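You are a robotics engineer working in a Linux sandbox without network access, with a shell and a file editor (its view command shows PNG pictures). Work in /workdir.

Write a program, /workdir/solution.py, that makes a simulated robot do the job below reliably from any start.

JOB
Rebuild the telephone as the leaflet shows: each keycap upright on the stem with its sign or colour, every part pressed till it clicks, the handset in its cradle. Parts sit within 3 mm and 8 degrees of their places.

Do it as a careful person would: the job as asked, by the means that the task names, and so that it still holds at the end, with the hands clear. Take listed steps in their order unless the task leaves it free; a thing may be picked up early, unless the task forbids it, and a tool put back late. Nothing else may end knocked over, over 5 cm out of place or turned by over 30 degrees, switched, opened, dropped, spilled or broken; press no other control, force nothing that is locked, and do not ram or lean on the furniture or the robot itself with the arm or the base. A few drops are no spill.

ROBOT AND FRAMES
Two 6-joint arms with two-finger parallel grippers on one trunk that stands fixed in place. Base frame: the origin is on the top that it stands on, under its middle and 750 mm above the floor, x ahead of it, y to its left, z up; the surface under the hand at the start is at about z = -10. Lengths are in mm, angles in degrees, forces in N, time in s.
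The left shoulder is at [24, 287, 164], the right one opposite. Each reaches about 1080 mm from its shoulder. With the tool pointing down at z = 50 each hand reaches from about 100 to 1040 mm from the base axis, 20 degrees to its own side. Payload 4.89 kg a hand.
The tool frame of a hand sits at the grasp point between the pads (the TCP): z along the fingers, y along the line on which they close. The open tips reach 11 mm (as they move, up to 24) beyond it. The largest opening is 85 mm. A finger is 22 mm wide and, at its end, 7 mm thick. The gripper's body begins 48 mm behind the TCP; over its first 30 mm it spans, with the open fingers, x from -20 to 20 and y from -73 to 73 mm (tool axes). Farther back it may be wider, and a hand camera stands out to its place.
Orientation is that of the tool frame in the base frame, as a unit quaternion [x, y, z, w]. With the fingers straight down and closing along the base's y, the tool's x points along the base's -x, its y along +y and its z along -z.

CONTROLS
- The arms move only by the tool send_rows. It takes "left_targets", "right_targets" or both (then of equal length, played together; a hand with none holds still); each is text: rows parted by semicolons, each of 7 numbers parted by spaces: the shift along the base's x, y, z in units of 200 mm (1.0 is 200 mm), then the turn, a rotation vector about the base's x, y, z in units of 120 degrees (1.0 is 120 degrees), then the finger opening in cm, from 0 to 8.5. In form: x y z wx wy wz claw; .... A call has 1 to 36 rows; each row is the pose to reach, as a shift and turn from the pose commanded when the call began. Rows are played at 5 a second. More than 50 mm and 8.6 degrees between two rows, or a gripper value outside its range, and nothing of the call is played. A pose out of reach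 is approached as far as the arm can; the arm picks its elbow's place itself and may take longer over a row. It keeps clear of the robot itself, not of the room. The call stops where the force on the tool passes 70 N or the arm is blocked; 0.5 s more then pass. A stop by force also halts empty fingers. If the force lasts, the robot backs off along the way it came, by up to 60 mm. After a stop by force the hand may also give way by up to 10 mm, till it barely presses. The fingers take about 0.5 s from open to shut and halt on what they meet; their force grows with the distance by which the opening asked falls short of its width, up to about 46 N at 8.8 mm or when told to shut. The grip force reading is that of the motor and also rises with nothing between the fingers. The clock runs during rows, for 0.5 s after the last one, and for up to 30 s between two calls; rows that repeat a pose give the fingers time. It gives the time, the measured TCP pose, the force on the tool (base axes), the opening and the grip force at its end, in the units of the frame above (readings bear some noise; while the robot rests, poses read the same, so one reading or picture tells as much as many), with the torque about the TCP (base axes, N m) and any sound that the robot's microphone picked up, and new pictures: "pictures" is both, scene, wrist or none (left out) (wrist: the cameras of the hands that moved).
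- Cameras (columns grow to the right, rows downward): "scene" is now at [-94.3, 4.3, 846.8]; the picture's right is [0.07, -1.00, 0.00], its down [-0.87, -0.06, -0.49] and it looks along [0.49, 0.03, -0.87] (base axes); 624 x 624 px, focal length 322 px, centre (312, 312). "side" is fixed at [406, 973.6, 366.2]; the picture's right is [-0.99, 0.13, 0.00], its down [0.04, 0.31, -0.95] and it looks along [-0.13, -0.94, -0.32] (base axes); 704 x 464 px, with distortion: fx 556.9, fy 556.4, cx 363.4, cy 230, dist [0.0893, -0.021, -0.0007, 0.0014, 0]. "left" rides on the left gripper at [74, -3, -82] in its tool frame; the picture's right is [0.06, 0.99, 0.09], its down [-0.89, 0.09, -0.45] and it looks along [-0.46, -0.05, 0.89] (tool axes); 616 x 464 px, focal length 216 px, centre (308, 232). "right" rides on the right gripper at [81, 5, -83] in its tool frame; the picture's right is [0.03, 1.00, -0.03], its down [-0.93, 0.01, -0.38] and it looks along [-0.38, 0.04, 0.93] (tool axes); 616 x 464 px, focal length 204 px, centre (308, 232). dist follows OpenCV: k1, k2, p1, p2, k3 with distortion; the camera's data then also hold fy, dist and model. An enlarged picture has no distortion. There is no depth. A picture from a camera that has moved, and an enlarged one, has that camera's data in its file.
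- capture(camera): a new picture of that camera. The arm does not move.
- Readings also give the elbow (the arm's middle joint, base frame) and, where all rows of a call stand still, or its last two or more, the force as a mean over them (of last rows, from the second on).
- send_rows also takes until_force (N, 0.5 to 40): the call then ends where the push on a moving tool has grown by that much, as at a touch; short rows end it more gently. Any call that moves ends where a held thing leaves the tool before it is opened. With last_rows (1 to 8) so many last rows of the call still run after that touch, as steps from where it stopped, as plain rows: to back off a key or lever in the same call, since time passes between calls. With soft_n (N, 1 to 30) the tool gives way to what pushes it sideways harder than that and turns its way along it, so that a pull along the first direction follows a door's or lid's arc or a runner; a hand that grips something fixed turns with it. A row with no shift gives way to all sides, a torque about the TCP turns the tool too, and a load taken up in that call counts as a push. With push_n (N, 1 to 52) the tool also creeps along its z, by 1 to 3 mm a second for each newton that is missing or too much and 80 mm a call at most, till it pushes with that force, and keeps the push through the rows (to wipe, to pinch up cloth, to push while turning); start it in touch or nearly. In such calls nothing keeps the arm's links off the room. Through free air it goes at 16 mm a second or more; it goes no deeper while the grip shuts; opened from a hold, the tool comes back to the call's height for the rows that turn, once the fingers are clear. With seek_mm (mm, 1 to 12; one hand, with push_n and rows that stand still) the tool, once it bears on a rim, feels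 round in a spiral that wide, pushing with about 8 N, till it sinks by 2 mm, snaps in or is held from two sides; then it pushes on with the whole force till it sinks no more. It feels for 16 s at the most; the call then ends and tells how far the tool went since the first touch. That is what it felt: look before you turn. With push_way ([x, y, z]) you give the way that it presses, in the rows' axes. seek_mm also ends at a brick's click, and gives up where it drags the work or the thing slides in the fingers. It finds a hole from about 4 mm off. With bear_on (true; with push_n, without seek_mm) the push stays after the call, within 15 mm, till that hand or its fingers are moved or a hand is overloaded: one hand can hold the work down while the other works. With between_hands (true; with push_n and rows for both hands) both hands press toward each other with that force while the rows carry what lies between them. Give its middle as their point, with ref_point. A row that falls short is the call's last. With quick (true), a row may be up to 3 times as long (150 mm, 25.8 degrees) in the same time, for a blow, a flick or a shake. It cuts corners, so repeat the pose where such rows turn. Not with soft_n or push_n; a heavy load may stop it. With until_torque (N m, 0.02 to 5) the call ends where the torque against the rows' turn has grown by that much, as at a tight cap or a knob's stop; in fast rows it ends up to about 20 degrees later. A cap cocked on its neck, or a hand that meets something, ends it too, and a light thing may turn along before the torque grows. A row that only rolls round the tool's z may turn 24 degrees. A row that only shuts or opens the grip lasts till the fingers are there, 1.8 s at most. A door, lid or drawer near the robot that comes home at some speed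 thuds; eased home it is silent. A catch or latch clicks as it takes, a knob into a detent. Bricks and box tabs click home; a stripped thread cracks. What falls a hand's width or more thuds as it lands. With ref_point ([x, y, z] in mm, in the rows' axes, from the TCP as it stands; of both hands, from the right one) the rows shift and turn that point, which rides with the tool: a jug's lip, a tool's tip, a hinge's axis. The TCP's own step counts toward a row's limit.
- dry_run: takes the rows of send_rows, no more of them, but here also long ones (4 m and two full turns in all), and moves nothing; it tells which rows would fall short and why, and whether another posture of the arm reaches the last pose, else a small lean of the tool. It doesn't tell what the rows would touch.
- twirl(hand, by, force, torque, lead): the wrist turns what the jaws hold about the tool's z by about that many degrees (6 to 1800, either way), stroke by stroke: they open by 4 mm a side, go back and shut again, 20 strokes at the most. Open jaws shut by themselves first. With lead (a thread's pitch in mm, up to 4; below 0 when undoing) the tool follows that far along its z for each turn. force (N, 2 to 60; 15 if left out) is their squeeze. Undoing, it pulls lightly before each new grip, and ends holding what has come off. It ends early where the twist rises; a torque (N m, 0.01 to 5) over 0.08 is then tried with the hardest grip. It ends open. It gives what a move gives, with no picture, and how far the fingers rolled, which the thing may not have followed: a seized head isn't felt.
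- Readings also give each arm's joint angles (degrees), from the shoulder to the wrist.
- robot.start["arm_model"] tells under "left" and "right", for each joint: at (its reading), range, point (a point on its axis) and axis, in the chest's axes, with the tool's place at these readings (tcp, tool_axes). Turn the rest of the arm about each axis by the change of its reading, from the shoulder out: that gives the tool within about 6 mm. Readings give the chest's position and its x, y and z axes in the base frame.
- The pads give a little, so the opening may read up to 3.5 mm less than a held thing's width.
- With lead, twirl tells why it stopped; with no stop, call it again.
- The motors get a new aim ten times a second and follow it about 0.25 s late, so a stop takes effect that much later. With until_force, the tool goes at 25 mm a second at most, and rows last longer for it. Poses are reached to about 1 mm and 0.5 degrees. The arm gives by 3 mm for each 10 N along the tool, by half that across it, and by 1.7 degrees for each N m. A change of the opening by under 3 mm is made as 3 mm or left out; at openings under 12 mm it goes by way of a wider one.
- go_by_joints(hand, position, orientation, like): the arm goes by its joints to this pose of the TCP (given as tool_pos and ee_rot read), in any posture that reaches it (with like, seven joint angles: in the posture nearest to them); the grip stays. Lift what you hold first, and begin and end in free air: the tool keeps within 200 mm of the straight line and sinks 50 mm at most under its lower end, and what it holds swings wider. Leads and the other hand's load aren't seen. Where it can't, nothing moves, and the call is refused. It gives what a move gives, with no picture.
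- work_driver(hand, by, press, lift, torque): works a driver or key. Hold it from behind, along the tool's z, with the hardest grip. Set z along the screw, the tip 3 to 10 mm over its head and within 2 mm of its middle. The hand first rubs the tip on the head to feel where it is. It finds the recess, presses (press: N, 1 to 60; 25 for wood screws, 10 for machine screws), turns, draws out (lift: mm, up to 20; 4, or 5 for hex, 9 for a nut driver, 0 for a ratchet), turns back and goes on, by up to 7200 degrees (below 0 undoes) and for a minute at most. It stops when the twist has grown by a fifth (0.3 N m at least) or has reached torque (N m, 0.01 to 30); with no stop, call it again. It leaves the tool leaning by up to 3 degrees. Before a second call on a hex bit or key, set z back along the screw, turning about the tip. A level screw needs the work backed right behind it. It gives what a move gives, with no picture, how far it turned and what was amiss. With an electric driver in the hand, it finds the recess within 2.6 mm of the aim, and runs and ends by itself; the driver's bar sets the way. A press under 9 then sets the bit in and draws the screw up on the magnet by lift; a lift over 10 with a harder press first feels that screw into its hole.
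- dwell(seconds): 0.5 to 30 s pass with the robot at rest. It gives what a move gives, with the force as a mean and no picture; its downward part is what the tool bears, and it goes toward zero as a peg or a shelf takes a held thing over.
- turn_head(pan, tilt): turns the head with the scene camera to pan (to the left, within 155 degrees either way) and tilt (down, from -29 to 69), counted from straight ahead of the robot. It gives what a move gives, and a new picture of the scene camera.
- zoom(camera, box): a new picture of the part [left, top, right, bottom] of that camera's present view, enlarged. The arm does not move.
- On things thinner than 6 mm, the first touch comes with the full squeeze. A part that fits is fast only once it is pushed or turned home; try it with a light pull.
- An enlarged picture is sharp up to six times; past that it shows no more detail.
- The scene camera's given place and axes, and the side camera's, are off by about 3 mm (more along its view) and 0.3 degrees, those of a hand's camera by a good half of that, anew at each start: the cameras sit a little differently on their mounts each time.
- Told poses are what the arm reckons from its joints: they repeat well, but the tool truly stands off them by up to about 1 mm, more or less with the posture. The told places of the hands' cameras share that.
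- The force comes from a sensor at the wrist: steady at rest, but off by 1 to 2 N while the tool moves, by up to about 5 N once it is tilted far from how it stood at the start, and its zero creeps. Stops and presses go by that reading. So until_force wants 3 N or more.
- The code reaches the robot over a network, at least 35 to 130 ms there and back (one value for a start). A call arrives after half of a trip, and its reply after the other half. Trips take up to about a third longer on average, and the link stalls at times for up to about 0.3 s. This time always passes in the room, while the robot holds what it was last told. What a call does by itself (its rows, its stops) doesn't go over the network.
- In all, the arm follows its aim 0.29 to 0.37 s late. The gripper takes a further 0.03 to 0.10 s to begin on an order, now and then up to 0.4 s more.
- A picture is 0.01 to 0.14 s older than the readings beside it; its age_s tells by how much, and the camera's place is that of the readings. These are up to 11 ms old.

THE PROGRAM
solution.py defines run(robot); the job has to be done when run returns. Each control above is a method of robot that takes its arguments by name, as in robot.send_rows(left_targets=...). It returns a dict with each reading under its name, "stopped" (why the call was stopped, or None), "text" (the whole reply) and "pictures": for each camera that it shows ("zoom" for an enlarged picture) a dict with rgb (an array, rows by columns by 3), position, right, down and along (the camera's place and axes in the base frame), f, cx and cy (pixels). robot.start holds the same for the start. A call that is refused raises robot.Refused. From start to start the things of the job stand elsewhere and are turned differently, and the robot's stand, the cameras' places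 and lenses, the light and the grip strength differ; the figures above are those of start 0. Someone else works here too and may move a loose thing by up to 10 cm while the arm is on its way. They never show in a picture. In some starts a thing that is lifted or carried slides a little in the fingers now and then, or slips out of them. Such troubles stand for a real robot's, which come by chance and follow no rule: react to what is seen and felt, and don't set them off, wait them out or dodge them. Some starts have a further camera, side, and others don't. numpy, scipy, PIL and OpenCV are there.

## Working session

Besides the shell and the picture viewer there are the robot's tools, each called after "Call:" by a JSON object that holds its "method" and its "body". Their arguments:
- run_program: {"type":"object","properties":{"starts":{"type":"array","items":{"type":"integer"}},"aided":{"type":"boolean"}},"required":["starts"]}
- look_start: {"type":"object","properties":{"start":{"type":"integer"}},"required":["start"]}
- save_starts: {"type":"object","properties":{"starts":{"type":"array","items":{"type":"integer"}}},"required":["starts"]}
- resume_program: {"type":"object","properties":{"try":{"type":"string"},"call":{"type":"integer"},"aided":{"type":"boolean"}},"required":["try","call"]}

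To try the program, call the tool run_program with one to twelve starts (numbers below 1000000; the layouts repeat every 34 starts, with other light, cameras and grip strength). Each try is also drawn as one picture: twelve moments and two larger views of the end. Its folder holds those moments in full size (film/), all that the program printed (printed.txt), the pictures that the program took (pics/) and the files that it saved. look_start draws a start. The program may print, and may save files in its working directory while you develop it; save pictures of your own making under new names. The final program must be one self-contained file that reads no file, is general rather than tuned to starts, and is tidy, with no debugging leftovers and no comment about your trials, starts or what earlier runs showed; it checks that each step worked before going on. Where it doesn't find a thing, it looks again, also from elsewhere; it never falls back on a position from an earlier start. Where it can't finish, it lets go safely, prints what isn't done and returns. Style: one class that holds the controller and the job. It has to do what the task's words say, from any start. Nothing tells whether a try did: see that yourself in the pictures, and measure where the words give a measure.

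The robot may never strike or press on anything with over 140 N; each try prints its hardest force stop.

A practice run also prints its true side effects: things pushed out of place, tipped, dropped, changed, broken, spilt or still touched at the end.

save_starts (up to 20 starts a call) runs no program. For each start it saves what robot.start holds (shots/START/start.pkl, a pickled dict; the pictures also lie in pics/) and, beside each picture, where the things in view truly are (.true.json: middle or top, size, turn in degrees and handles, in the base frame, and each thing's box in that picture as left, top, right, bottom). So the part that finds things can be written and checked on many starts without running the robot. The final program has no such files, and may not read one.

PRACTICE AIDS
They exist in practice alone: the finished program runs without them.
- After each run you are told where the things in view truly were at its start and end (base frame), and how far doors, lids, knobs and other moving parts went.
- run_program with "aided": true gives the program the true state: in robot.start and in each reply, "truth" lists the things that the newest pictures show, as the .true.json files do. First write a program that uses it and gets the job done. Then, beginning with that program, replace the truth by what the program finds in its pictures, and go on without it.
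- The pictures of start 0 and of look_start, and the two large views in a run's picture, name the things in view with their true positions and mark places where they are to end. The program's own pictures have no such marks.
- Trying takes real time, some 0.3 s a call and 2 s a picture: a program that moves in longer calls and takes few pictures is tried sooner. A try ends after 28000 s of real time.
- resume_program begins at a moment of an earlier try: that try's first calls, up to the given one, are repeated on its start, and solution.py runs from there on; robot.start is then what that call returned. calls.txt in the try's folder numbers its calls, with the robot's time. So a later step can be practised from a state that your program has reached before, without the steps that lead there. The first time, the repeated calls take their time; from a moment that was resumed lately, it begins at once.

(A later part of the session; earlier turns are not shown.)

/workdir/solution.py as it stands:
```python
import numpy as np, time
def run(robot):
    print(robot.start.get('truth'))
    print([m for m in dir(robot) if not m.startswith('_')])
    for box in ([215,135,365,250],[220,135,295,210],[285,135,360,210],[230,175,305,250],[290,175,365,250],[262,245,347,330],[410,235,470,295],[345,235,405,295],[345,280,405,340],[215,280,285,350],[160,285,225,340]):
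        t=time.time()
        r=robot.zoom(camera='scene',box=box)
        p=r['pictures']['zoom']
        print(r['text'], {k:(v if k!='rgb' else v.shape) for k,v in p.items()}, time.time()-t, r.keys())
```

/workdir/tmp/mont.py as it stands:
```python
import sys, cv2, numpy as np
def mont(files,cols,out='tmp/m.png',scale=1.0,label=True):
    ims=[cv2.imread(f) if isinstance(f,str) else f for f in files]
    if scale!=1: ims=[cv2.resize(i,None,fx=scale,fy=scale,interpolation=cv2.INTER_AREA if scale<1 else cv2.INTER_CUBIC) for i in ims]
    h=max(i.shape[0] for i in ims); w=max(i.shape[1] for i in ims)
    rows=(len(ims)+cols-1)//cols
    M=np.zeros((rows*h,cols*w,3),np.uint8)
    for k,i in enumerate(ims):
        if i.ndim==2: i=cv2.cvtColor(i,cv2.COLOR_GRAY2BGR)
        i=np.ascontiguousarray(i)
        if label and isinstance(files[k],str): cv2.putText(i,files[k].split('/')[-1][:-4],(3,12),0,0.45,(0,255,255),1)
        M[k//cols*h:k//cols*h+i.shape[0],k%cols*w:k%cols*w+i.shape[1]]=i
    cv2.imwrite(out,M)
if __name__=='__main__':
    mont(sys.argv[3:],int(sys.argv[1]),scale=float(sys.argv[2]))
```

View /workdir/tmp/m.png

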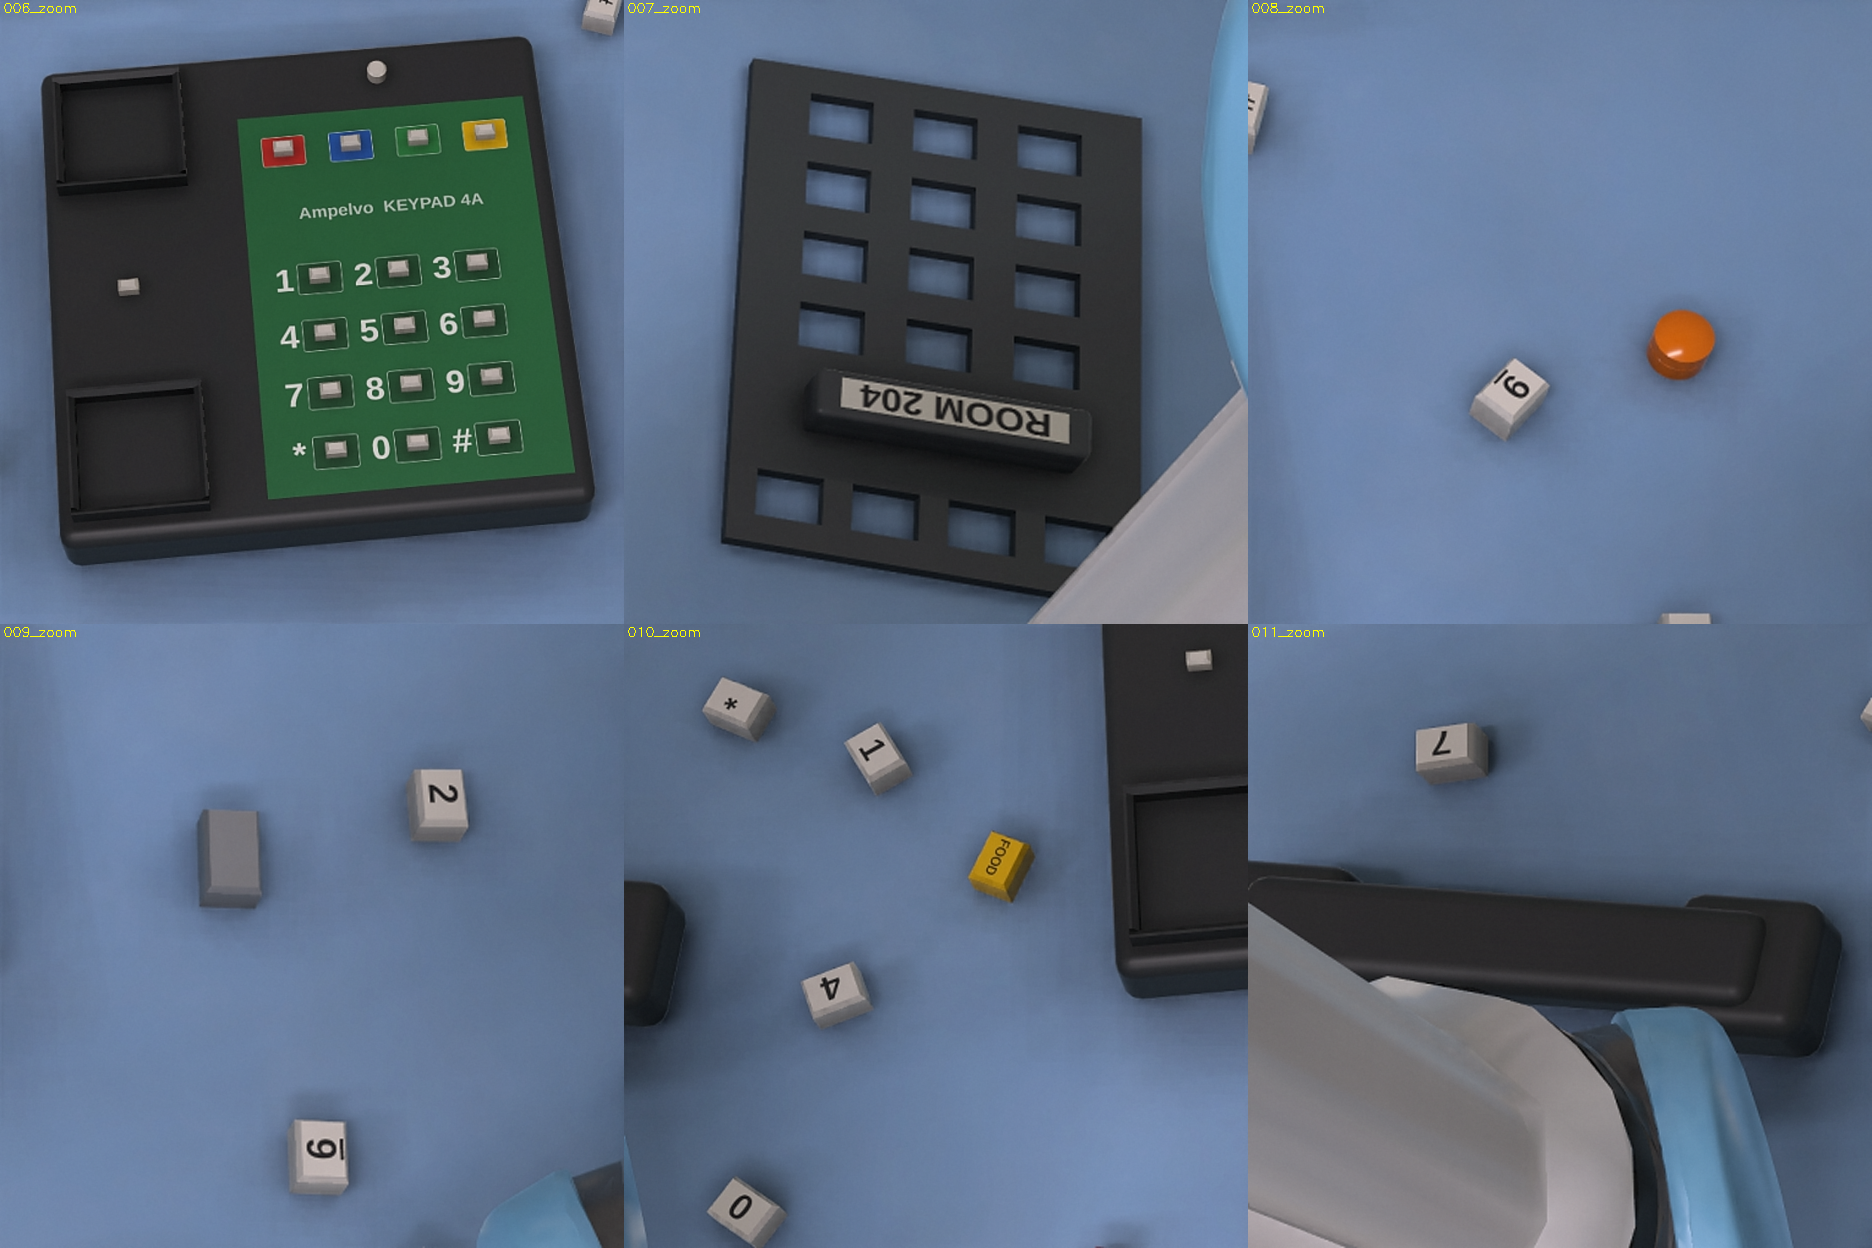

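```bash
cd /workdir && python -c "
import json,glob,numpy as np,cv2
M=np.full((900,1500,3),255,np.uint8)
def px(x,y): return (int(750-y),int(800-x))
for s in range(20):
    T={}
    for f in glob.glob(f'shots/{s}/pics/*.true.json'):
        for t in json.load(open(f))['things']: T[t['name']]=t
    b=T['telephone base'];h=T['washed handset']
    print(s,len(T),b['centre'],b['size'],b['yaw'],b['foot_top_z'],'|',h['centre'],h['size'],h['yaw'],h['tilt'],'|',set(tuple(t['size']) for n,t in T.items() if 'keycap' in n),set(t['tilt'] for t in T.values()), [n for n in T if 'keycap' not in n][2:])
    for n,t in T.items():
        c=(0,0,255) if 'base' in n else (255,0,0) if 'hand' in n else (0,0,0)
        cv2.circle(M,px(*t['centre'][:2]),4,c,-1)
        if c!=(0,0,0): cv2.putText(M,str(s),px(*t['centre'][:2]),0,0.5,c,1)
for y in (420,-420): cv2.circle(M,px(60,y),75,(0,150,0),2);cv2.circle(M,px(60,y),135,(0,150,0),1);cv2.circle(M,px(60,y),250,(0,150,0),1)
cv2.circle(M,px(0,0),5,(0,150,0),2)
for x in range(0,800,100): cv2.line(M,px(x,750),px(x,-750),(200,200,200)); cv2.putText(M,str(x),px(x,740),0,0.5,(0,0,0))
for y in range(-700,701,100): cv2.line(M,px(-100,y),px(800,y),(200,200,200)); cv2.putText(M,str(y),px(-80,y),0,0.5,(0,0,0))
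cv2.imwrite('tmp/m.png',M)
"; head -c 3000 runs/002_start7/printed.txt | tail -c 1500; grep -n "send_rows" runs/002_start7/printed.txt | head -2
```

```text
0 16 [316.0, 115.0, 10.0] [210.0, 215.0, 40.0] -87.0 [-10.0, 30.0] | [453.0, 411.0, 7.0] [44.0, 188.0, 34.0] -177.0 0 | {(18.0, 14.0, 13.0)} {0} []
1 16 [326.0, -39.0, 12.0] [198.0, 202.0, 38.0] -93.0 [-7.0, 31.0] | [463.0, 354.0, 9.0] [41.0, 177.0, 32.0] 13.0 0 | {(17.0, 13.0, 12.0)} {0} []
2 16 [303.0, 148.0, 15.0] [196.0, 201.0, 37.0] -92.0 [-4.0, 33.0] | [264.0, 585.0, 12.0] [41.0, 175.0, 32.0] 135.0 0 | {(17.0, 13.0, 12.0)} {0} []
3 16 [322.0, 10.0, 15.0] [201.0, 205.0, 38.0] -95.0 [-4.0, 34.0] | [233.0, 432.0, 12.0] [42.0, 180.0, 32.0] -65.0 0 | {(17.0, 13.0, 12.0)} {0} []
4 16 [297.0, 10.0, 16.0] [218.0, 223.0, 41.0] 15.0 [-5.0, 37.0] | [231.0, 369.0, 13.0] [46.0, 195.0, 35.0] -91.0 0 | {(19.0, 15.0, 13.0)} {0} []
5 16 [285.0, 81.0, 14.0] [200.0, 204.0, 38.0] -103.0 [-5.0, 33.0] | [421.0, 350.0, 11.0] [42.0, 179.0, 32.0] -10.0 0 | {(17.0, 13.0, 12.0)} {0} []
6 16 [341.0, -48.0, 16.0] [196.0, 200.0, 37.0] -84.0 [-3.0, 35.0] | [257.0, 311.0, 13.0] [41.0, 175.0, 32.0] -72.0 0 | {(17.0, 13.0, 12.0)} {0} []
7 16 [312.0, -13.0, 15.0] [226.0, 231.0, 43.0] -90.0 [-6.0, 37.0] | [241.0, 355.0, 12.0] [47.0, 202.0, 37.0] -10.0 0 | {(19.0, 15.0, 14.0)} {0} []
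8 16 [343.0, -14.0, 14.0] [223.0, 229.0, 43.0] 8.0 [-7.0, 35.0] | [299.0, 376.0, 11.0] [47.0, 200.0, 36.0] 172.0 0 | {(19.0, 15.0, 14.0)} {0} []
9 16 [306.0, -36.0, 18.0] [210.0, 215.0, 40.0] -88.0 [-2.0, 38.0] | [319.0, 394.0, 15.0] [44.0, 188.0, 34.0] -80.0 0 | {(18.0, 14.0, 13.0)} {0} []
10 16 [313.0, -114.0, 17.0] [216.0, 221.0, 41.0] -88.0 [-4.0, 37.0] | [200.0, 304.0, 14.0] [45.0, 193.0, 35.0] 119.0 0 | {(18.0, 14.0, 13.0)} {0} []
11 16 [358.0, -83.0, 12.0] [206.0, 211.0, 39.0] -81.0 [-8.0, 31.0] | [467.0, 244.0, 9.0] [43.0, 184.0, 33.0] 52.0 0 | {(18.0, 14.0, 13.0)} {0} []
12 16 [312.0, -139.0, 20.0] [213.0, 218.0, 41.0] -89.0 [0.0, 40.0] | [299.0, 207.0, 17.0] [45.0, 191.0, 34.0] 90.0 0 | {(18.0, 14.0, 13.0)} {0} []
13 16 [313.0, -24.0, 13.0] [223.0, 228.0, 42.0] -94.0 [-9.0, 34.0] | [318.0, 361.0, 9.0] [47.0, 200.0, 36.0] -56.0 0 | {(19.0, 15.0, 14.0)} {0} []
14 16 [371.0, -17.0, 15.0] [214.0, 219.0, 41.0] -3.0 [-6.0, 35.0] | [179.0, 299.0, 12.0] [45.0, 192.0, 35.0] -84.0 0 | {(18.0, 14.0, 13.0)} {0} []
15 16 [328.0, -23.0, 19.0] [209.0, 214.0, 40.0] -87.0 [-1.0, 39.0] | [368.0, 342.0, 16.0] [44.0, 187.0, 34.0] -115.0 0 | {(18.0, 14.0, 13.0)} {0} []
16 16 [194.0, 90.0, 16.0] [203.0, 207.0, 39.0] -179.0 [-4.0, 35.0] | [373.0, 443.0, 13.0] [42.0, 181.0, 33.0] 85.0 0 | {(17.0, 14.0, 13.0)} {0} []
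17 16 [314.0, -77.0, 13.0] [199.0, 204.0, 38.0] -98.0 [-6.0, 32.0] | [316.0, 403.0, 10.0] [42.0, 178.0, 32.0] -27.0 0 | {(17.0, 13.0, 12.0)} {0} []
18 16 [383.0, -83.0, 19.0] [214.0, 219.0, 41.0] -94.0 [-1.0, 40.0] | [146.0, 231.0, 16.0] [45.0, 192.0, 35.0] 111.0 0 | {(18.0, 14.0, 13.0)} {0} []
19 16 [279.0, -4.0, 17.0] [194.0, 199.0, 37.0] -92.0 [-1.0, 36.0] | [268.0, 454.0, 15.0] [41.0, 174.0, 31.0] -100.0 0 | {(17.0, 13.0, 12.0)} {0} []
.0, 8.0]}, {'name': 'star keycap', 'centre': [323.0, 236.0, 1.0], 'size': [19.0, 15.0, 14.0], 'yaw': 61.0, 'tilt': 0, 'foot_top_z': [-6.0, 8.0]}, {'name': 'zero keycap', 'centre': [132.0, 230.0, 1.0], 'size': [19.0, 15.0, 14.0], 'yaw': 51.0, 'tilt': 0, 'foot_top_z': [-6.0, 8.0]}, {'name': 'hash keycap', 'centre': [455.0, -165.0, 1.0], 'size': [19.0, 15.0, 14.0], 'yaw': 159.0, 'tilt': 0, 'foot_top_z': [-6.0, 8.0]}, {'name': 'help keycap', 'centre': [97.0, 107.0, 1.0], 'size': [19.0, 15.0, 14.0], 'yaw': 167.0, 'tilt': 0, 'foot_top_z': [-6.0, 8.0]}, {'name': 'reception keycap', 'centre': [29.0, 106.0, 1.0], 'size': [19.0, 15.0, 14.0], 'yaw': -140.0, 'tilt': 0, 'foot_top_z': [-6.0, 8.0]}]
['Refused', 'start']
4.16 times; it has an f, cx and cy of its own {'position': array([-104.3,   -5. ,  838.2]), 'right': array([-0.0902, -0.9959,  0.    ]), 'down': array([-0.9282,  0.0841, -0.3624]), 'along': array([ 0.3609, -0.0327, -0.932 ]), 'f': 1181.8, 'cx': 403.5, 'cy': 809.1, 'age_s': 0.044, 'rgb': (624, 624, 3)} 0.4654097557067871 dict_keys(['stopped', 'text', '4.16 times; it has an f, cx and cy of its own', 'truth', 'pictures'])
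8.32 times; it has an f, cx and cy of its own {'position': array([-104.3,   -5. ,  838.2]), 'right': array([-0.0902, -0.9959,  0.    ]), 'down': array([-0.9282,  0.0841, -0.3624]), 'along': array([ 0.3609, -0.0327, -0.932 ]), 'f': 2363.6, 'cx': 765.4, 'cy': 1472.6, 'age_s': 0.042, 'rgb': (624, 624, 3)} 0.38384437561035156 dict_keys(['stopped', 'text', '8.32 ti
```

View /workdir/tmp/m.png

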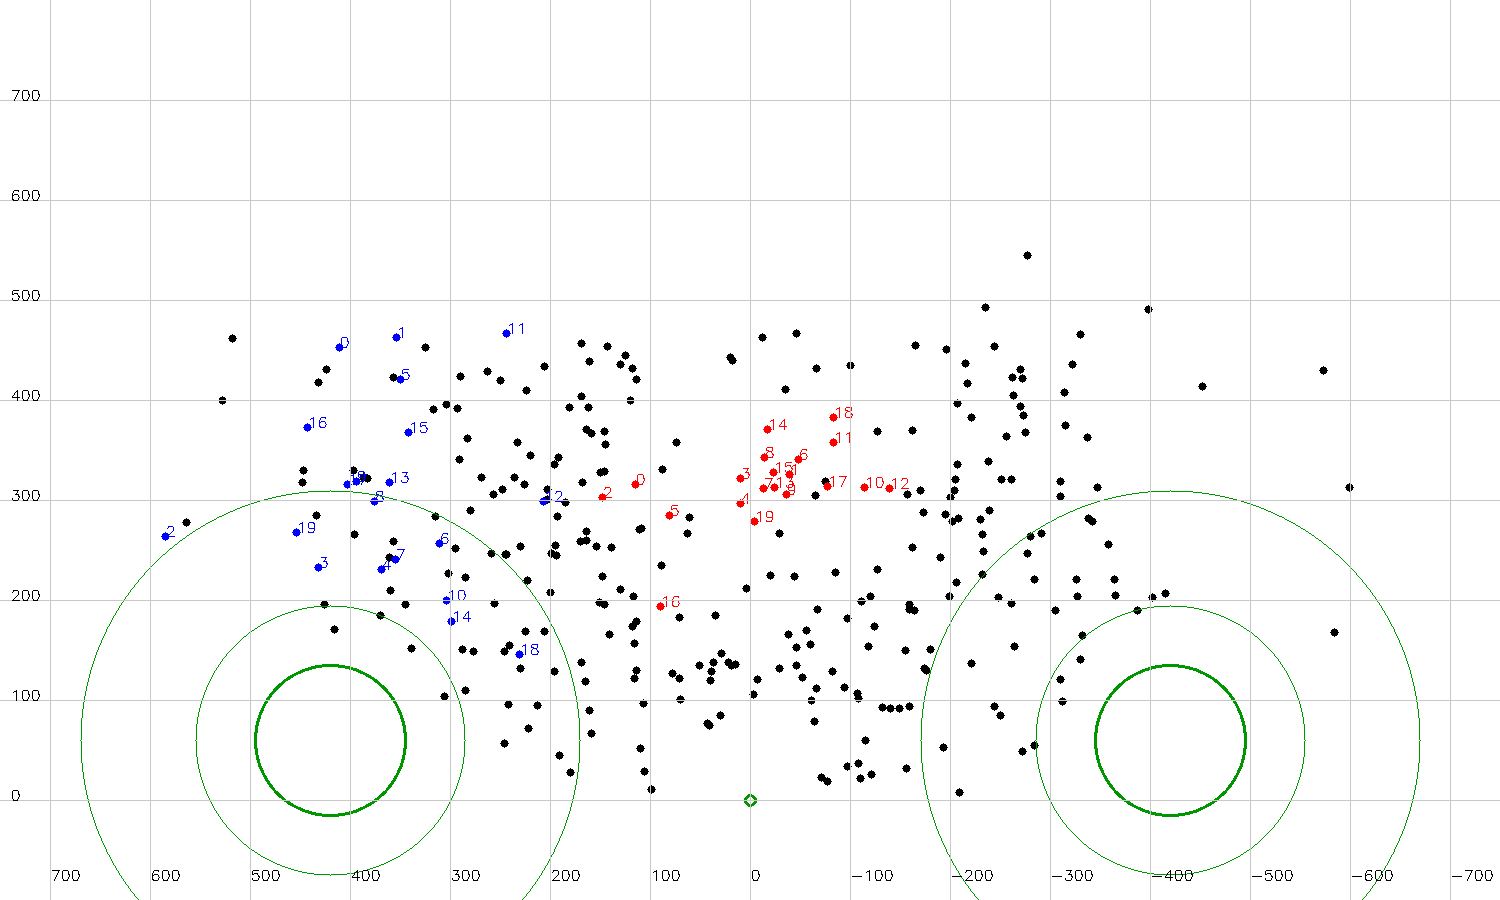

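```bash
cd /workdir && mkdir -p dev && cat > dev/lib0.py <<'EOF'
import numpy as np, time, pickle, cv2
from scipy.spatial.transform import Rotation as Rot
def down(yaw):
    # tool x (camera side) points along azimuth yaw
    a=np.radians(yaw); x=np.array([np.cos(a),np.sin(a),0]); z=np.array([0,0,-1.])
    return np.column_stack([x,np.cross(z,x),z])
class B:
    def __init__(s,robot):
        s.r=robot; s.last=dict(robot.start)
        s.cmd={h:s.pose(h) for h in ('left','right')}
        s.grip={h:min(85,s.last[h+'_gripper_width']) for h in ('left','right')}
        s.pics=[]
    def pose(s,h):
        return np.array(s.last[h+'_tool_pos'],float),Rot.from_quat(s.last[h+'_ee_rot']).as_matrix()
    def rows(s,h,p=None,R=None,g=None,step=45,hold=0,n=None):
        p0,R0=s.cmd[h]
        p=p0 if p is None else np.array(p,float); R=R0 if R is None else R
        g=s.grip[h] if g is None else g
        w=Rot.from_matrix(R@R0.T).as_rotvec(degrees=True)
        n=n or max(1,int(np.ceil(max(np.linalg.norm(p-p0)/step,np.linalg.norm(w)/8.4))))
        rows=[np.r_[(p-p0)*k/n/200,w*k/n/120,g/10] for k in range(1,n+1)]
        rows+= [rows[-1]]*hold
        return ';'.join(' '.join('%.6f'%v for v in r) for r in rows),p,R,g
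    def move(s,h,p=None,R=None,g=None,step=45,hold=0,n=None,verbose=False,**kw):
        txt,p,R,g=s.rows(h,p,R,g,step,hold,n)
        t=time.time()
        r=s.r.send_rows(**{h+'_targets':txt},**kw)
        s.last.update(r); s.grip[h]=g
        q,Q=s.pose(h)
        print('move',h,'t=%.1f real=%.1f'%(r['t'],time.time()-t),'pos',q,'err',np.round(q-p,2),np.round(Rot.from_matrix(Q@R.T).as_rotvec(degrees=True),2),'F',r[h+'_wrist_force'],'w',r[h+'_gripper_width'],r[h+'_finger_force'],r['stopped'],{k:v for k,v in r.items() if k not in s.r.start and k not in('truth',)})
        if verbose: print(r['text'])
        s.cmd[h]=(p,R) if not r['stopped'] and 'push_n' not in kw else (q,Q)
        return r
    def zoom(s,cam,box,tag=''):
        r=s.r.zoom(camera=cam,box=[float(b) for b in box]); p=r['pictures']['zoom']
        p['tag']=tag;p['cam']=cam;p['read']={k:v for k,v in s.last.items() if k not in('pictures','text')}
        s.pics.append(p); return p
    def cap(s,cam,tag=''):
        t=time.time()
        r=s.r.capture(camera=cam); p=r['pictures'][cam]
        p['tag']=tag;p['cam']=cam;p['read']={k:v for k,v in s.last.items() if k not in('pictures','text')}
        s.pics.append(p); print('cap real',time.time()-t); return p
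    def camnow(s,h):
        p=s.r.start['pictures'][h]; p0=np.array(s.r.start[h+'_tool_pos']);R0=Rot.from_quat(s.r.start[h+'_ee_rot']).as_matrix()
        q,Q=s.pose(h); A=np.array([p['right'],p['down'],p['along']])
        return q+Q@R0.T@(p['position']-p0),A@R0@Q.T,p
    def zoom_at(s,h,P,k=6,tag=''):
        c,A,p=s.camnow(h); v=A@(np.array(P)-c); u=np.array([p['cx'],p['cy']])+p['f']*v[:2]/v[2]
        H,W=p['rgb'].shape[:2]; hw=np.array([W,H])/k/2
        u=np.clip(u,hw,np.array([W,H])-hw)
        return s.zoom(h,np.r_[u-hw,u+hw],tag)
    def save(s):
        pickle.dump(s.pics,open('pics.pkl','wb'))
EOF
cat > dev/e1.py <<'EOF'
def run(robot):
    import os,sys
    print(os.getcwd(), os.cpu_count())
    b=B(robot)
    T={t['name']:t for t in robot.start['truth']}
    c=np.array(T['telephone base']['centre'])
    r=robot.dry_run(left_targets=b.rows('left',[171,416,0],n=5)[0]); print(r)
    r=robot.dry_run(right_targets=b.rows('right',[171,416,0],n=5)[0]); print(r)
    r=robot.dry_run(right_targets=b.rows('right',[300,0,50],n=5)[0]); print(r)
    b.move('left',[c[0],c[1]-35,200],g=30,verbose=True)
    b.cap('left')
    for yaw in (180,135,90,45,90,180,225,270,315):
        R=down(yaw)
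        b.move('left',np.array([c[0],c[1]-35,130])-R[:,0]*(60 if yaw%90==0 else 0),R)
        b.move('left',hold=1)
        b.zoom_at('left',[c[0],c[1]-35,20],1.8,tag='base')
    b.move('left',R=down(250))
    b.move('left',np.array([c[0],c[1]-35,60]),down(183))
    b.cap('left')
    b.zoom_at('left',[c[0],c[1]-35,40],3)
    b.zoom_at('left',[c[0],c[1]-35,25],6)
    b.cap('side'); b.cap('scene')
    b.zoom('side',[270,100,500,300])
    b.save()
EOF
cat dev/lib0.py dev/e1.py > solution.py
```

```text
(no output)
```

Call:
{"method": "run_program", "body": {"starts": [0], "aided": true}}

```text
start 0: the program ran to its end; ended at 35 s after 40 calls; force stops 0; side effects: none; picture: runs/003_start0/film.png
truly, at the start (base frame, mm): telephone base middle [316.0, 115.0, 10.0], turned -87.0 degrees; washed handset middle [453.0, 411.0, 7.0], turned -177.0 degrees; one keycap middle [259.0, 357.0, -3.0], turned 57.0 degrees; two keycap middle [171.0, 416.0, -3.0], turned -175.0 degrees; three keycap middle [411.0, -35.0, -3.0], turned -83.0 degrees; four keycap middle [196.0, 345.0, -3.0], turned 63.0 degrees; five keycap middle [179.0, 114.0, -3.0], turned -23.0 degrees; six keycap middle [467.0, -46.0, -3.0], turned -5.0 degrees; seven keycap middle [279.0, -202.0, -3.0], turned 145.0 degrees; eight keycap middle [138.0, 22.0, -3.0], turned -39.0 degrees; nine keycap middle [284.0, 315.0, -3.0], turned -89.0 degrees; star keycap middle [151.0, 288.0, -3.0], turned 52.0 degrees; zero keycap middle [267.0, -29.0, -3.0], turned -37.0 degrees; hash keycap middle [330.0, 447.0, -3.0], turned 140.0 degrees; help keycap middle [224.0, -44.0, -3.0], turned -146.0 degrees; reception keycap middle [96.0, 242.0, -3.0], turned -123.0 degrees
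truly, at the end (base frame, mm): telephone base middle [316.0, 115.0, 10.0], turned -87.0 degrees; washed handset middle [453.0, 411.0, 7.0], turned -177.0 degrees; one keycap middle [259.0, 357.0, -3.0], turned 57.0 degrees; two keycap middle [171.0, 416.0, -3.0], turned -175.0 degrees; three keycap middle [411.0, -35.0, -3.0], turned -83.0 degrees; four keycap middle [196.0, 345.0, -3.0], turned 63.0 degrees; five keycap middle [179.0, 114.0, -3.0], turned -23.0 degrees; six keycap middle [467.0, -46.0, -3.0], turned -5.0 degrees; seven keycap middle [279.0, -202.0, -3.0], turned 145.0 degrees; eight keycap middle [138.0, 22.0, -3.0], turned -39.0 degrees; nine keycap middle [284.0, 315.0, -3.0], turned -89.0 degrees; star keycap middle [151.0, 288.0, -3.0], turned 52.0 degrees; zero keycap middle [267.0, -29.0, -3.0], turned -37.0 degrees; hash keycap middle [330.0, 447.0, -3.0], turned 140.0 degrees; help keycap middle [224.0, -44.0, -3.0], turned -146.0 degrees; reception keycap middle [96.0, 242.0, -3.0], turned -123.0 degrees
 0.1 None {'left_mean force': [-0.47, 0.61, -0.02], 'right_mean force': [-0.03, 0.01, -0.02], "left joints allow a turn about the tool's z of": [120.0, -220.0]}
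move left t=19.6 real=1.2 pos [376.4  79.6 129.7] err [ 0.4 -0.4 -0.3] [-0.23  0.11  0.11] F [-0.8, -0.3, 0.0] w 30.0 0.2 None {"left joints allow a turn about the tool's z of": [200.0, -140.0]}
move left t=20.7 real=0.6 pos [376.3  79.5 129.7] err [ 0.3 -0.5 -0.3] [-0.11  0.11  0.  ] F [-0.6, -0.5, -0.2] w 30.0 0.0 None {'left_mean force': [-0.86, -0.37, -0.21], 'right_mean force': [-0.05, -0.08, 0.02], "left joints allow a turn about the tool's z of": [200.0, -140.0]}
move left t=22.6 real=0.9 pos [316.3  80.2 130. ] err [0.3 0.2 0. ] [-0.19  0.17  0.03] F [0.3, 0.0, -0.1] w 30.0 0.0 None {"left joints allow a turn about the tool's z of": [250.0, -90.0]}
move left t=23.9 real=0.6 pos [316.2  80.  130.1] err [0.2 0.  0.1] [-0.24  0.27  0.03] F [0.3, 0.1, -0.1] w 30.0 0.0 None {'left_mean force': [0.17, 0.05, -0.05], 'right_mean force': [-0.02, -0.07, -0.05], "left joints allow a turn about the tool's z of": [250.0, -90.0]}
move left t=25.9 real=0.9 pos [315.7 139.6 129.8] err [-0.3 -0.4 -0.2] [0.   0.16 0.16] F [-0.5, -0.3, -0.1] w 30.0 0.0 None {"left joints allow a turn about the tool's z of": [290.0, -50.0]}
move left t=26.9 real=0.6 pos [315.9 139.9 129.5] err [-0.1 -0.1 -0.5] [0.08 0.24 0.  ] F [-0.4, -0.3, -0.1] w 30.0 0.0 None {'left_mean force': [-0.43, -0.25, -0.07], 'right_mean force': [0.01, -0.04, -0.04], "left joints allow a turn about the tool's z of": [290.0, -50.0]}
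move left t=28.9 real=0.9 pos [315.8  79.6 130. ] err [-0.2 -0.4  0. ] [ 0.11 -0.04 -0.03] F [-0.6, 0.5, 0.2] w 30.0 0.0 None {"left joints allow a turn about the tool's z of": [340.0, 0.0]}
move left t=30.0 real=0.5 pos [315.8  79.8 129.9] err [-0.2 -0.2 -0.1] [ 0.11 -0.04 -0.03] F [-0.4, 0.6, 0.2] w 30.0 0.1 None {'left_mean force': [-0.41, 0.47, 0.25], 'right_mean force': [0.0, -0.09, -0.08], "left joints allow a turn about the tool's z of": [340.0, 0.0]}
move left t=32.3 real=1.1 pos [315.7  79.7 129.7] err [-0.3 -0.3 -0.3] [-0.03 -0.16 -0.11] F [-0.4, 0.4, -0.2] w 30.3 0.1 None {"left joints allow a turn about the tool's z of": [280.0, -70.0]}
move left t=34.6 real=1.2 pos [315.8  79.5  59.9] err [-0.2 -0.5 -0.1] [0.22 0.24 0.21] F [-0.4, 0.3, 0.6] w 30.0 0.1 None {"left joints allow a turn about the tool's z of": [210.0, -130.0]}
cap real 0.3758854866027832
cap real 0.4777650833129883
cap real 0.36754417419433594
```

```bash
cd /workdir && head -c 6000 runs/003_start0/printed.txt; ls runs/003_start0 runs/003_start0/pics; python tmp/mont.py 3 1 $(ls runs/003_start0/pics/*.png | sed -n 5,13p)
```

```text
/workdir/runs/003_start0 2
{'stopped': None, 'text': "left hand would fall short: row 4, 5 (row 4: the arm would meet the robot's body; short by 39.0 mm and 0.0 degrees; no clear posture reaches the last pose from here)", 'left hand would fall short': "row 4, 5 (row 4: the arm would meet the robot's body; short by 39.0 mm and 0.0 degrees; no clear posture reaches the last pose from here)", 'truth': [{'name': 'telephone base', 'centre': [316.0, 115.0, 10.0], 'size': [210.0, 215.0, 40.0], 'yaw': -87.0, 'tilt': 0, 'foot_top_z': [-10.0, 30.0]}, {'name': 'washed handset', 'centre': [453.0, 411.0, 7.0], 'size': [44.0, 188.0, 34.0], 'yaw': -177.0, 'tilt': 0, 'foot_top_z':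 [-10.0, 24.0]}, {'name': 'one keycap', 'centre': [259.0, 357.0, -3.0], 'size': [18.0, 14.0, 13.0], 'yaw': 57.0, 'tilt': 0, 'foot_top_z': [-10.0, 3.0]}, {'name': 'two keycap', 'centre': [171.0, 416.0, -3.0], 'size': [18.0, 14.0, 13.0], 'yaw': -175.0, 'tilt': 0, 'foot_top_z': [-10.0, 3.0]}, {'name': 'three keycap', 'centre': [411.0, -35.0, -3.0], 'size': [18.0, 14.0, 13.0], 'yaw': -83.0, 'tilt': 0, 'foot_top_z': [-10.0, 3.0]}, {'name': 'four keycap', 'centre': [196.0, 345.0, -3.0], 'size': [18.0, 14.0, 13.0], 'yaw': 63.0, 'tilt': 0, 'foot_top_z': [-10.0, 3.0]}, {'name': 'five keycap', 'centre': [179.0, 114.0, -3.0], 'size': [18.0, 14.0, 13.0], 'yaw': -23.0, 'tilt': 0, 'foot_top_z': [-10.0, 3.0]}, {'name': 'six keycap', 'centre': [467.0, -46.0, -3.0], 'size': [18.0, 14.0, 13.0], 'yaw': -5.0, 'tilt': 0, 'foot_top_z': [-10.0, 3.0]}, {'name': 'seven keycap', 'centre': [279.0, -202.0, -3.0], 'size': [18.0, 14.0, 13.0], 'yaw': 145.0, 'tilt': 0, 'foot_top_z': [-10.0, 3.0]}, {'name': 'eight keycap', 'centre': [138.0, 22.0, -3.0], 'size': [18.0, 14.0, 13.0], 'yaw': -39.0, 'tilt': 0, 'foot_top_z': [-10.0, 3.0]}, {'name': 'nine keycap', 'centre': [284.0, 315.0, -3.0], 'size': [18.0, 14.0, 13.0], 'yaw': -89.0, 'tilt': 0, 'foot_top_z': [-10.0, 3.0]}, {'name': 'star keycap', 'centre': [151.0, 288.0, -3.0], 'size': [18.0, 14.0, 13.0], 'yaw': 52.0, 'tilt': 0, 'foot_top_z': [-10.0, 3.0]}, {'name': 'zero keycap', 'centre': [267.0, -29.0, -3.0], 'size': [18.0, 14.0, 13.0], 'yaw': -37.0, 'tilt': 0, 'foot_top_z': [-10.0, 3.0]}, {'name': 'hash keycap', 'centre': [330.0, 447.0, -3.0], 'size': [18.0, 14.0, 13.0], 'yaw': 140.0, 'tilt': 0, 'foot_top_z': [-10.0, 3.0]}, {'name': 'help keycap', 'centre': [224.0, -44.0, -3.0], 'size': [18.0, 14.0, 13.0], 'yaw': -146.0, 'tilt': 0, 'foot_top_z': [-10.0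, 3.0]}, {'name': 'reception keycap', 'centre': [96.0, 242.0, -3.0], 'size': [18.0, 14.0, 13.0], 'yaw': -123.0, 'tilt': 0, 'foot_top_z': [-10.0, 3.0]}], 'pictures': {}}
{'stopped': None, 'text': 'right hand would fall short: row 5 (row 5: the arm would meet the other arm; short by 92.0 mm and 0.0 degrees; no clear posture reaches the last pose from here)', 'right hand would fall short': 'row 5 (row 5: the arm would meet the other arm; short by 92.0 mm and 0.0 degrees; no clear posture reaches the last pose from here)', 'truth': [{'name': 'telephone base', 'centre': [316.0, 115.0, 10.0], 'size': [210.0, 215.0, 40.0], 'yaw': -87.0, 'tilt': 0, 'foot_top_z': [-10.0, 30.0]}, {'name': 'washed handset', 'centre': [453.0, 411.0, 7.0], 'size': [44.0, 188.0, 34.0], 'yaw': -177.0, 'tilt': 0, 'foot_top_z': [-10.0, 24.0]}, {'name': 'one keycap', 'centre': [259.0, 357.0, -3.0], 'size': [18.0, 14.0, 13.0], 'yaw': 57.0, 'tilt': 0, 'foot_top_z': [-10.0, 3.0]}, {'name': 'two keycap', 'centre': [171.0, 416.0, -3.0], 'size': [18.0, 14.0, 13.0], 'yaw': -175.0, 'tilt': 0, 'foot_top_z': [-10.0, 3.0]}, {'name': 'three keycap', 'centre': [411.0, -35.0, -3.0], 'size': [18.0, 14.0, 13.0], 'yaw': -83.0, 'tilt': 0, 'foot_top_z': [-10.0, 3.0]}, {'name': 'four keycap', 'centre': [196.0, 345.0, -3.0], 'size': [18.0, 14.0, 13.0], 'yaw': 63.0, 'tilt': 0, 'foot_top_z': [-10.0, 3.0]}, {'name': 'five keycap', 'centre': [179.0, 114.0, -3.0], 'size': [18.0, 14.0, 13.0], 'yaw': -23.0, 'tilt': 0, 'foot_top_z': [-10.0, 3.0]}, {'name': 'six keycap', 'centre': [467.0, -46.0, -3.0], 'size': [18.0, 14.0, 13.0], 'yaw': -5.0, 'tilt': 0, 'foot_top_z': [-10.0, 3.0]}, {'name': 'seven keycap', 'centre': [279.0, -202.0, -3.0], 'size': [18.0, 14.0, 13.0], 'yaw': 145.0, 'tilt': 0, 'foot_top_z': [-10.0, 3.0]}, {'name': 'eight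 keycap', 'centre': [138.0, 22.0, -3.0], 'size': [18.0, 14.0, 13.0], 'yaw': -39.0, 'tilt': 0, 'foot_top_z': [-10.0, 3.0]}, {'name': 'nine keycap', 'centre': [284.0, 315.0, -3.0], 'size': [18.0, 14.0, 13.0], 'yaw': -89.0, 'tilt': 0, 'foot_top_z': [-10.0, 3.0]}, {'name': 'star keycap', 'centre': [151.0, 288.0, -3.0], 'size': [18.0, 14.0, 13.0], 'yaw': 52.0, 'tilt': 0, 'foot_top_z': [-10.0, 3.0]}, {'name': 'zero keycap', 'centre': [267.0, -29.0, -3.0], 'size': [18.0, 14.0, 13.0], 'yaw': -37.0, 'tilt': 0, 'foot_top_z': [-10.0, 3.0]}, {'name': 'hash keycap', 'centre': [330.0, 447.0, -3.0], 'size': [18.0, 14.0, 13.0], 'yaw': 140.0, 'tilt': 0, 'foot_top_z': [-10.0, 3.0]}, {'name': 'help keycap', 'centre': [224.0, -44.0, -3.0], 'size': [18.0, 14.0, 13.0], 'yaw': -146.0, 'tilt': 0, 'foot_top_z': [-10.0, 3.0]}, {'name': 'reception keycap', 'centre': [96.0, 242.0, -3.0], 'size': [18.0, 14.0, 13.0], 'yaw': -123.0, 'tilt': 0, 'foot_top_z': [-10.0, 3.0]}], 'pictures': {}}
{'stopped': None, 'text': 'every row is in reach', 'every row is in reach': '', 'truth': [{'name': 'telephone base', 'centre': [316.0, 115.0, 10.0], 'size': [210.0, 215.0, 40.0], 'yaw': -87.0, 'tilt': 0, 'foot_top_z': [-10.0, 30.0]}, {'name': 'washed handset', 'centre': [453.0, 411.0, 7.0], 'size': [44.0, 188.0, 34.0], 'yaw': -177.0, 'tilt': 0, 'foot_top_z': [-10.0, 24.0]}, {'name': 'one keycap', 'centre': [259.0, 357.0, -3.0], 'size': [18.0, 14.0, 13.0], 'yaw': 57.0, 'tilt': 0, 'foot_top_z': [-10.0, 3.0]}, {'name': 'two keycap', 'centre': [171.0, 416.0, -3.0], 'size': [18.0, 14.0, 13.0], 'yaw': -175.0, 'tilt': 0, 'foot_top_z': [-10.0, 3.0]}, {'name': 'three keycap', 'centre': [411.0, -35.0, -3.0], 'size': [18.0, 14.0, 13.0], 'yaw': -83.0, 'tiruns/003_start0:
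calls.txt
film
film.png
pics
pics.pkl
printed.txt
solution.py

runs/003_start0/pics:
000_left.json
000_left.png
000_right.json
000_right.png
000_scene.json
000_scene.png
000_side.json
000_side.png
005_left.json
005_left.png
008_zoom.json
008_zoom.png
012_zoom.json
012_zoom.png
015_zoom.json
015_zoom.png
019_zoom.json
019_zoom.png
022_zoom.json
022_zoom.png
026_zoom.json
026_zoom.png
029_zoom.json
029_zoom.png
033_zoom.json
033_zoom.png
036_zoom.json
036_zoom.png
040_left.json
040_left.png
041_zoom.json
041_zoom.png
042_zoom.json
042_zoom.png
043_side.json
043_side.png
044_scene.json
044_scene.png
045_zoom.json
045_zoom.png
```

View /workdir/tmp/m.png

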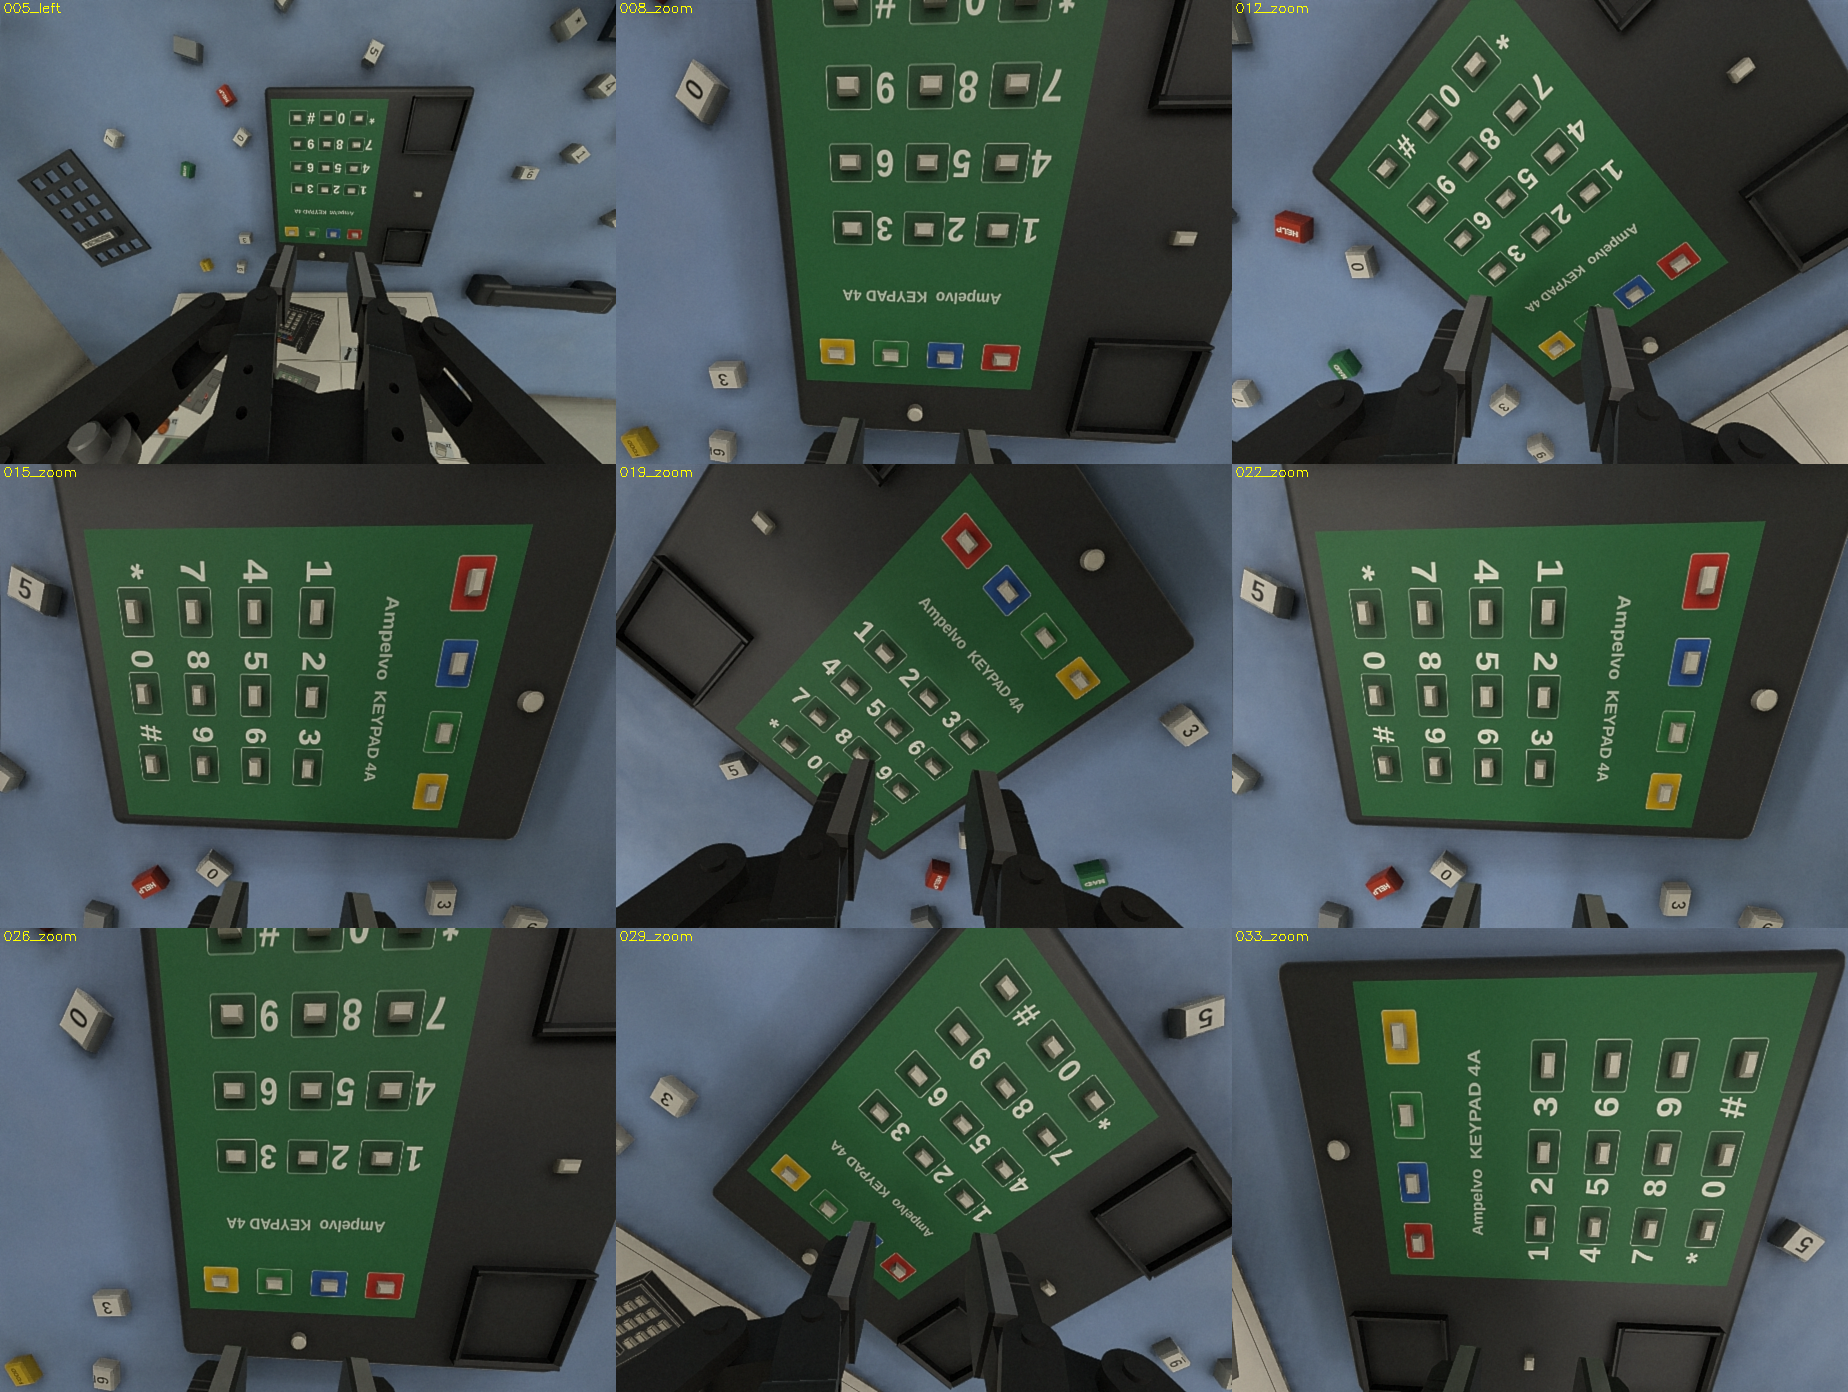

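```bash
cd /workdir && sed -n 5,28p runs/003_start0/printed.txt | cut -c1-300; python tmp/mont.py 3 1 $(ls runs/003_start0/pics/*.png | sed -n 15,20p)
```

```text
move left t=2.0 real=0.9 pos [316.   79.8 199.4] err [ 0.  -0.2 -0.6] [ 0.11 -0.11  0.  ] F [0.3, 0.7, -0.1] w 30.0 0.1 None {"left joints allow a turn about the tool's z of": [210.0, -140.0]}
t: 2.0
left_tool_pos: [316.0, 79.8, 199.4]
left_ee_rot: [0.0, 1.0, 0.001, 0.001]
left_wrist_force: [0.3, 0.7, -0.1]
left_wrist_torque: [-0.1, 0.05, 0.0]
left_gripper_width: 30.0
left_finger_force: 0.1
left_joint angles: [34.8, -8.2, 0.0, 119.7, 111.5, 90.1, 34.8]
left_elbow: [5.9, 449.1, 585.1]
right_tool_pos: [520.8, -297.7, 303.9]
right_ee_rot: [-0.001, 1.0, 0.0, -0.001]
right_wrist_force: [0.1, 0.0, -0.1]
right_wrist_torque: [0.0, 0.02, 0.0]
right_gripper_width: 85.2
right_finger_force: 0.0
right_joint angles: [-1.5, -4.3, 0.0, 100.4, 96.0, 90.0, -1.6]
right_elbow: [28.1, -411.9, 587.9]
left joints allow a turn about the tool's z of: [210.0, -140.0]
chest position: [-0.2, -0.1, 164.1]
chest axes: [[1.0, 0.0, 0.0], [0.0, 1.0, 0.0], [0.0, 0.0, 1.0]]
head pan, tilt: [3.7, 60.7]
cap real 0.40427207946777344
move left t=3.4 real=0.6 pos [376.   79.9 129.8] err [ 0.  -0.1 -0.2] [0.   0.11 0.  ] F [-0.3, 0.1, -0.1] w 30.0 0.1 None {"left joints allow a turn about the tool's z of": [200.0, -140.0]}
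```

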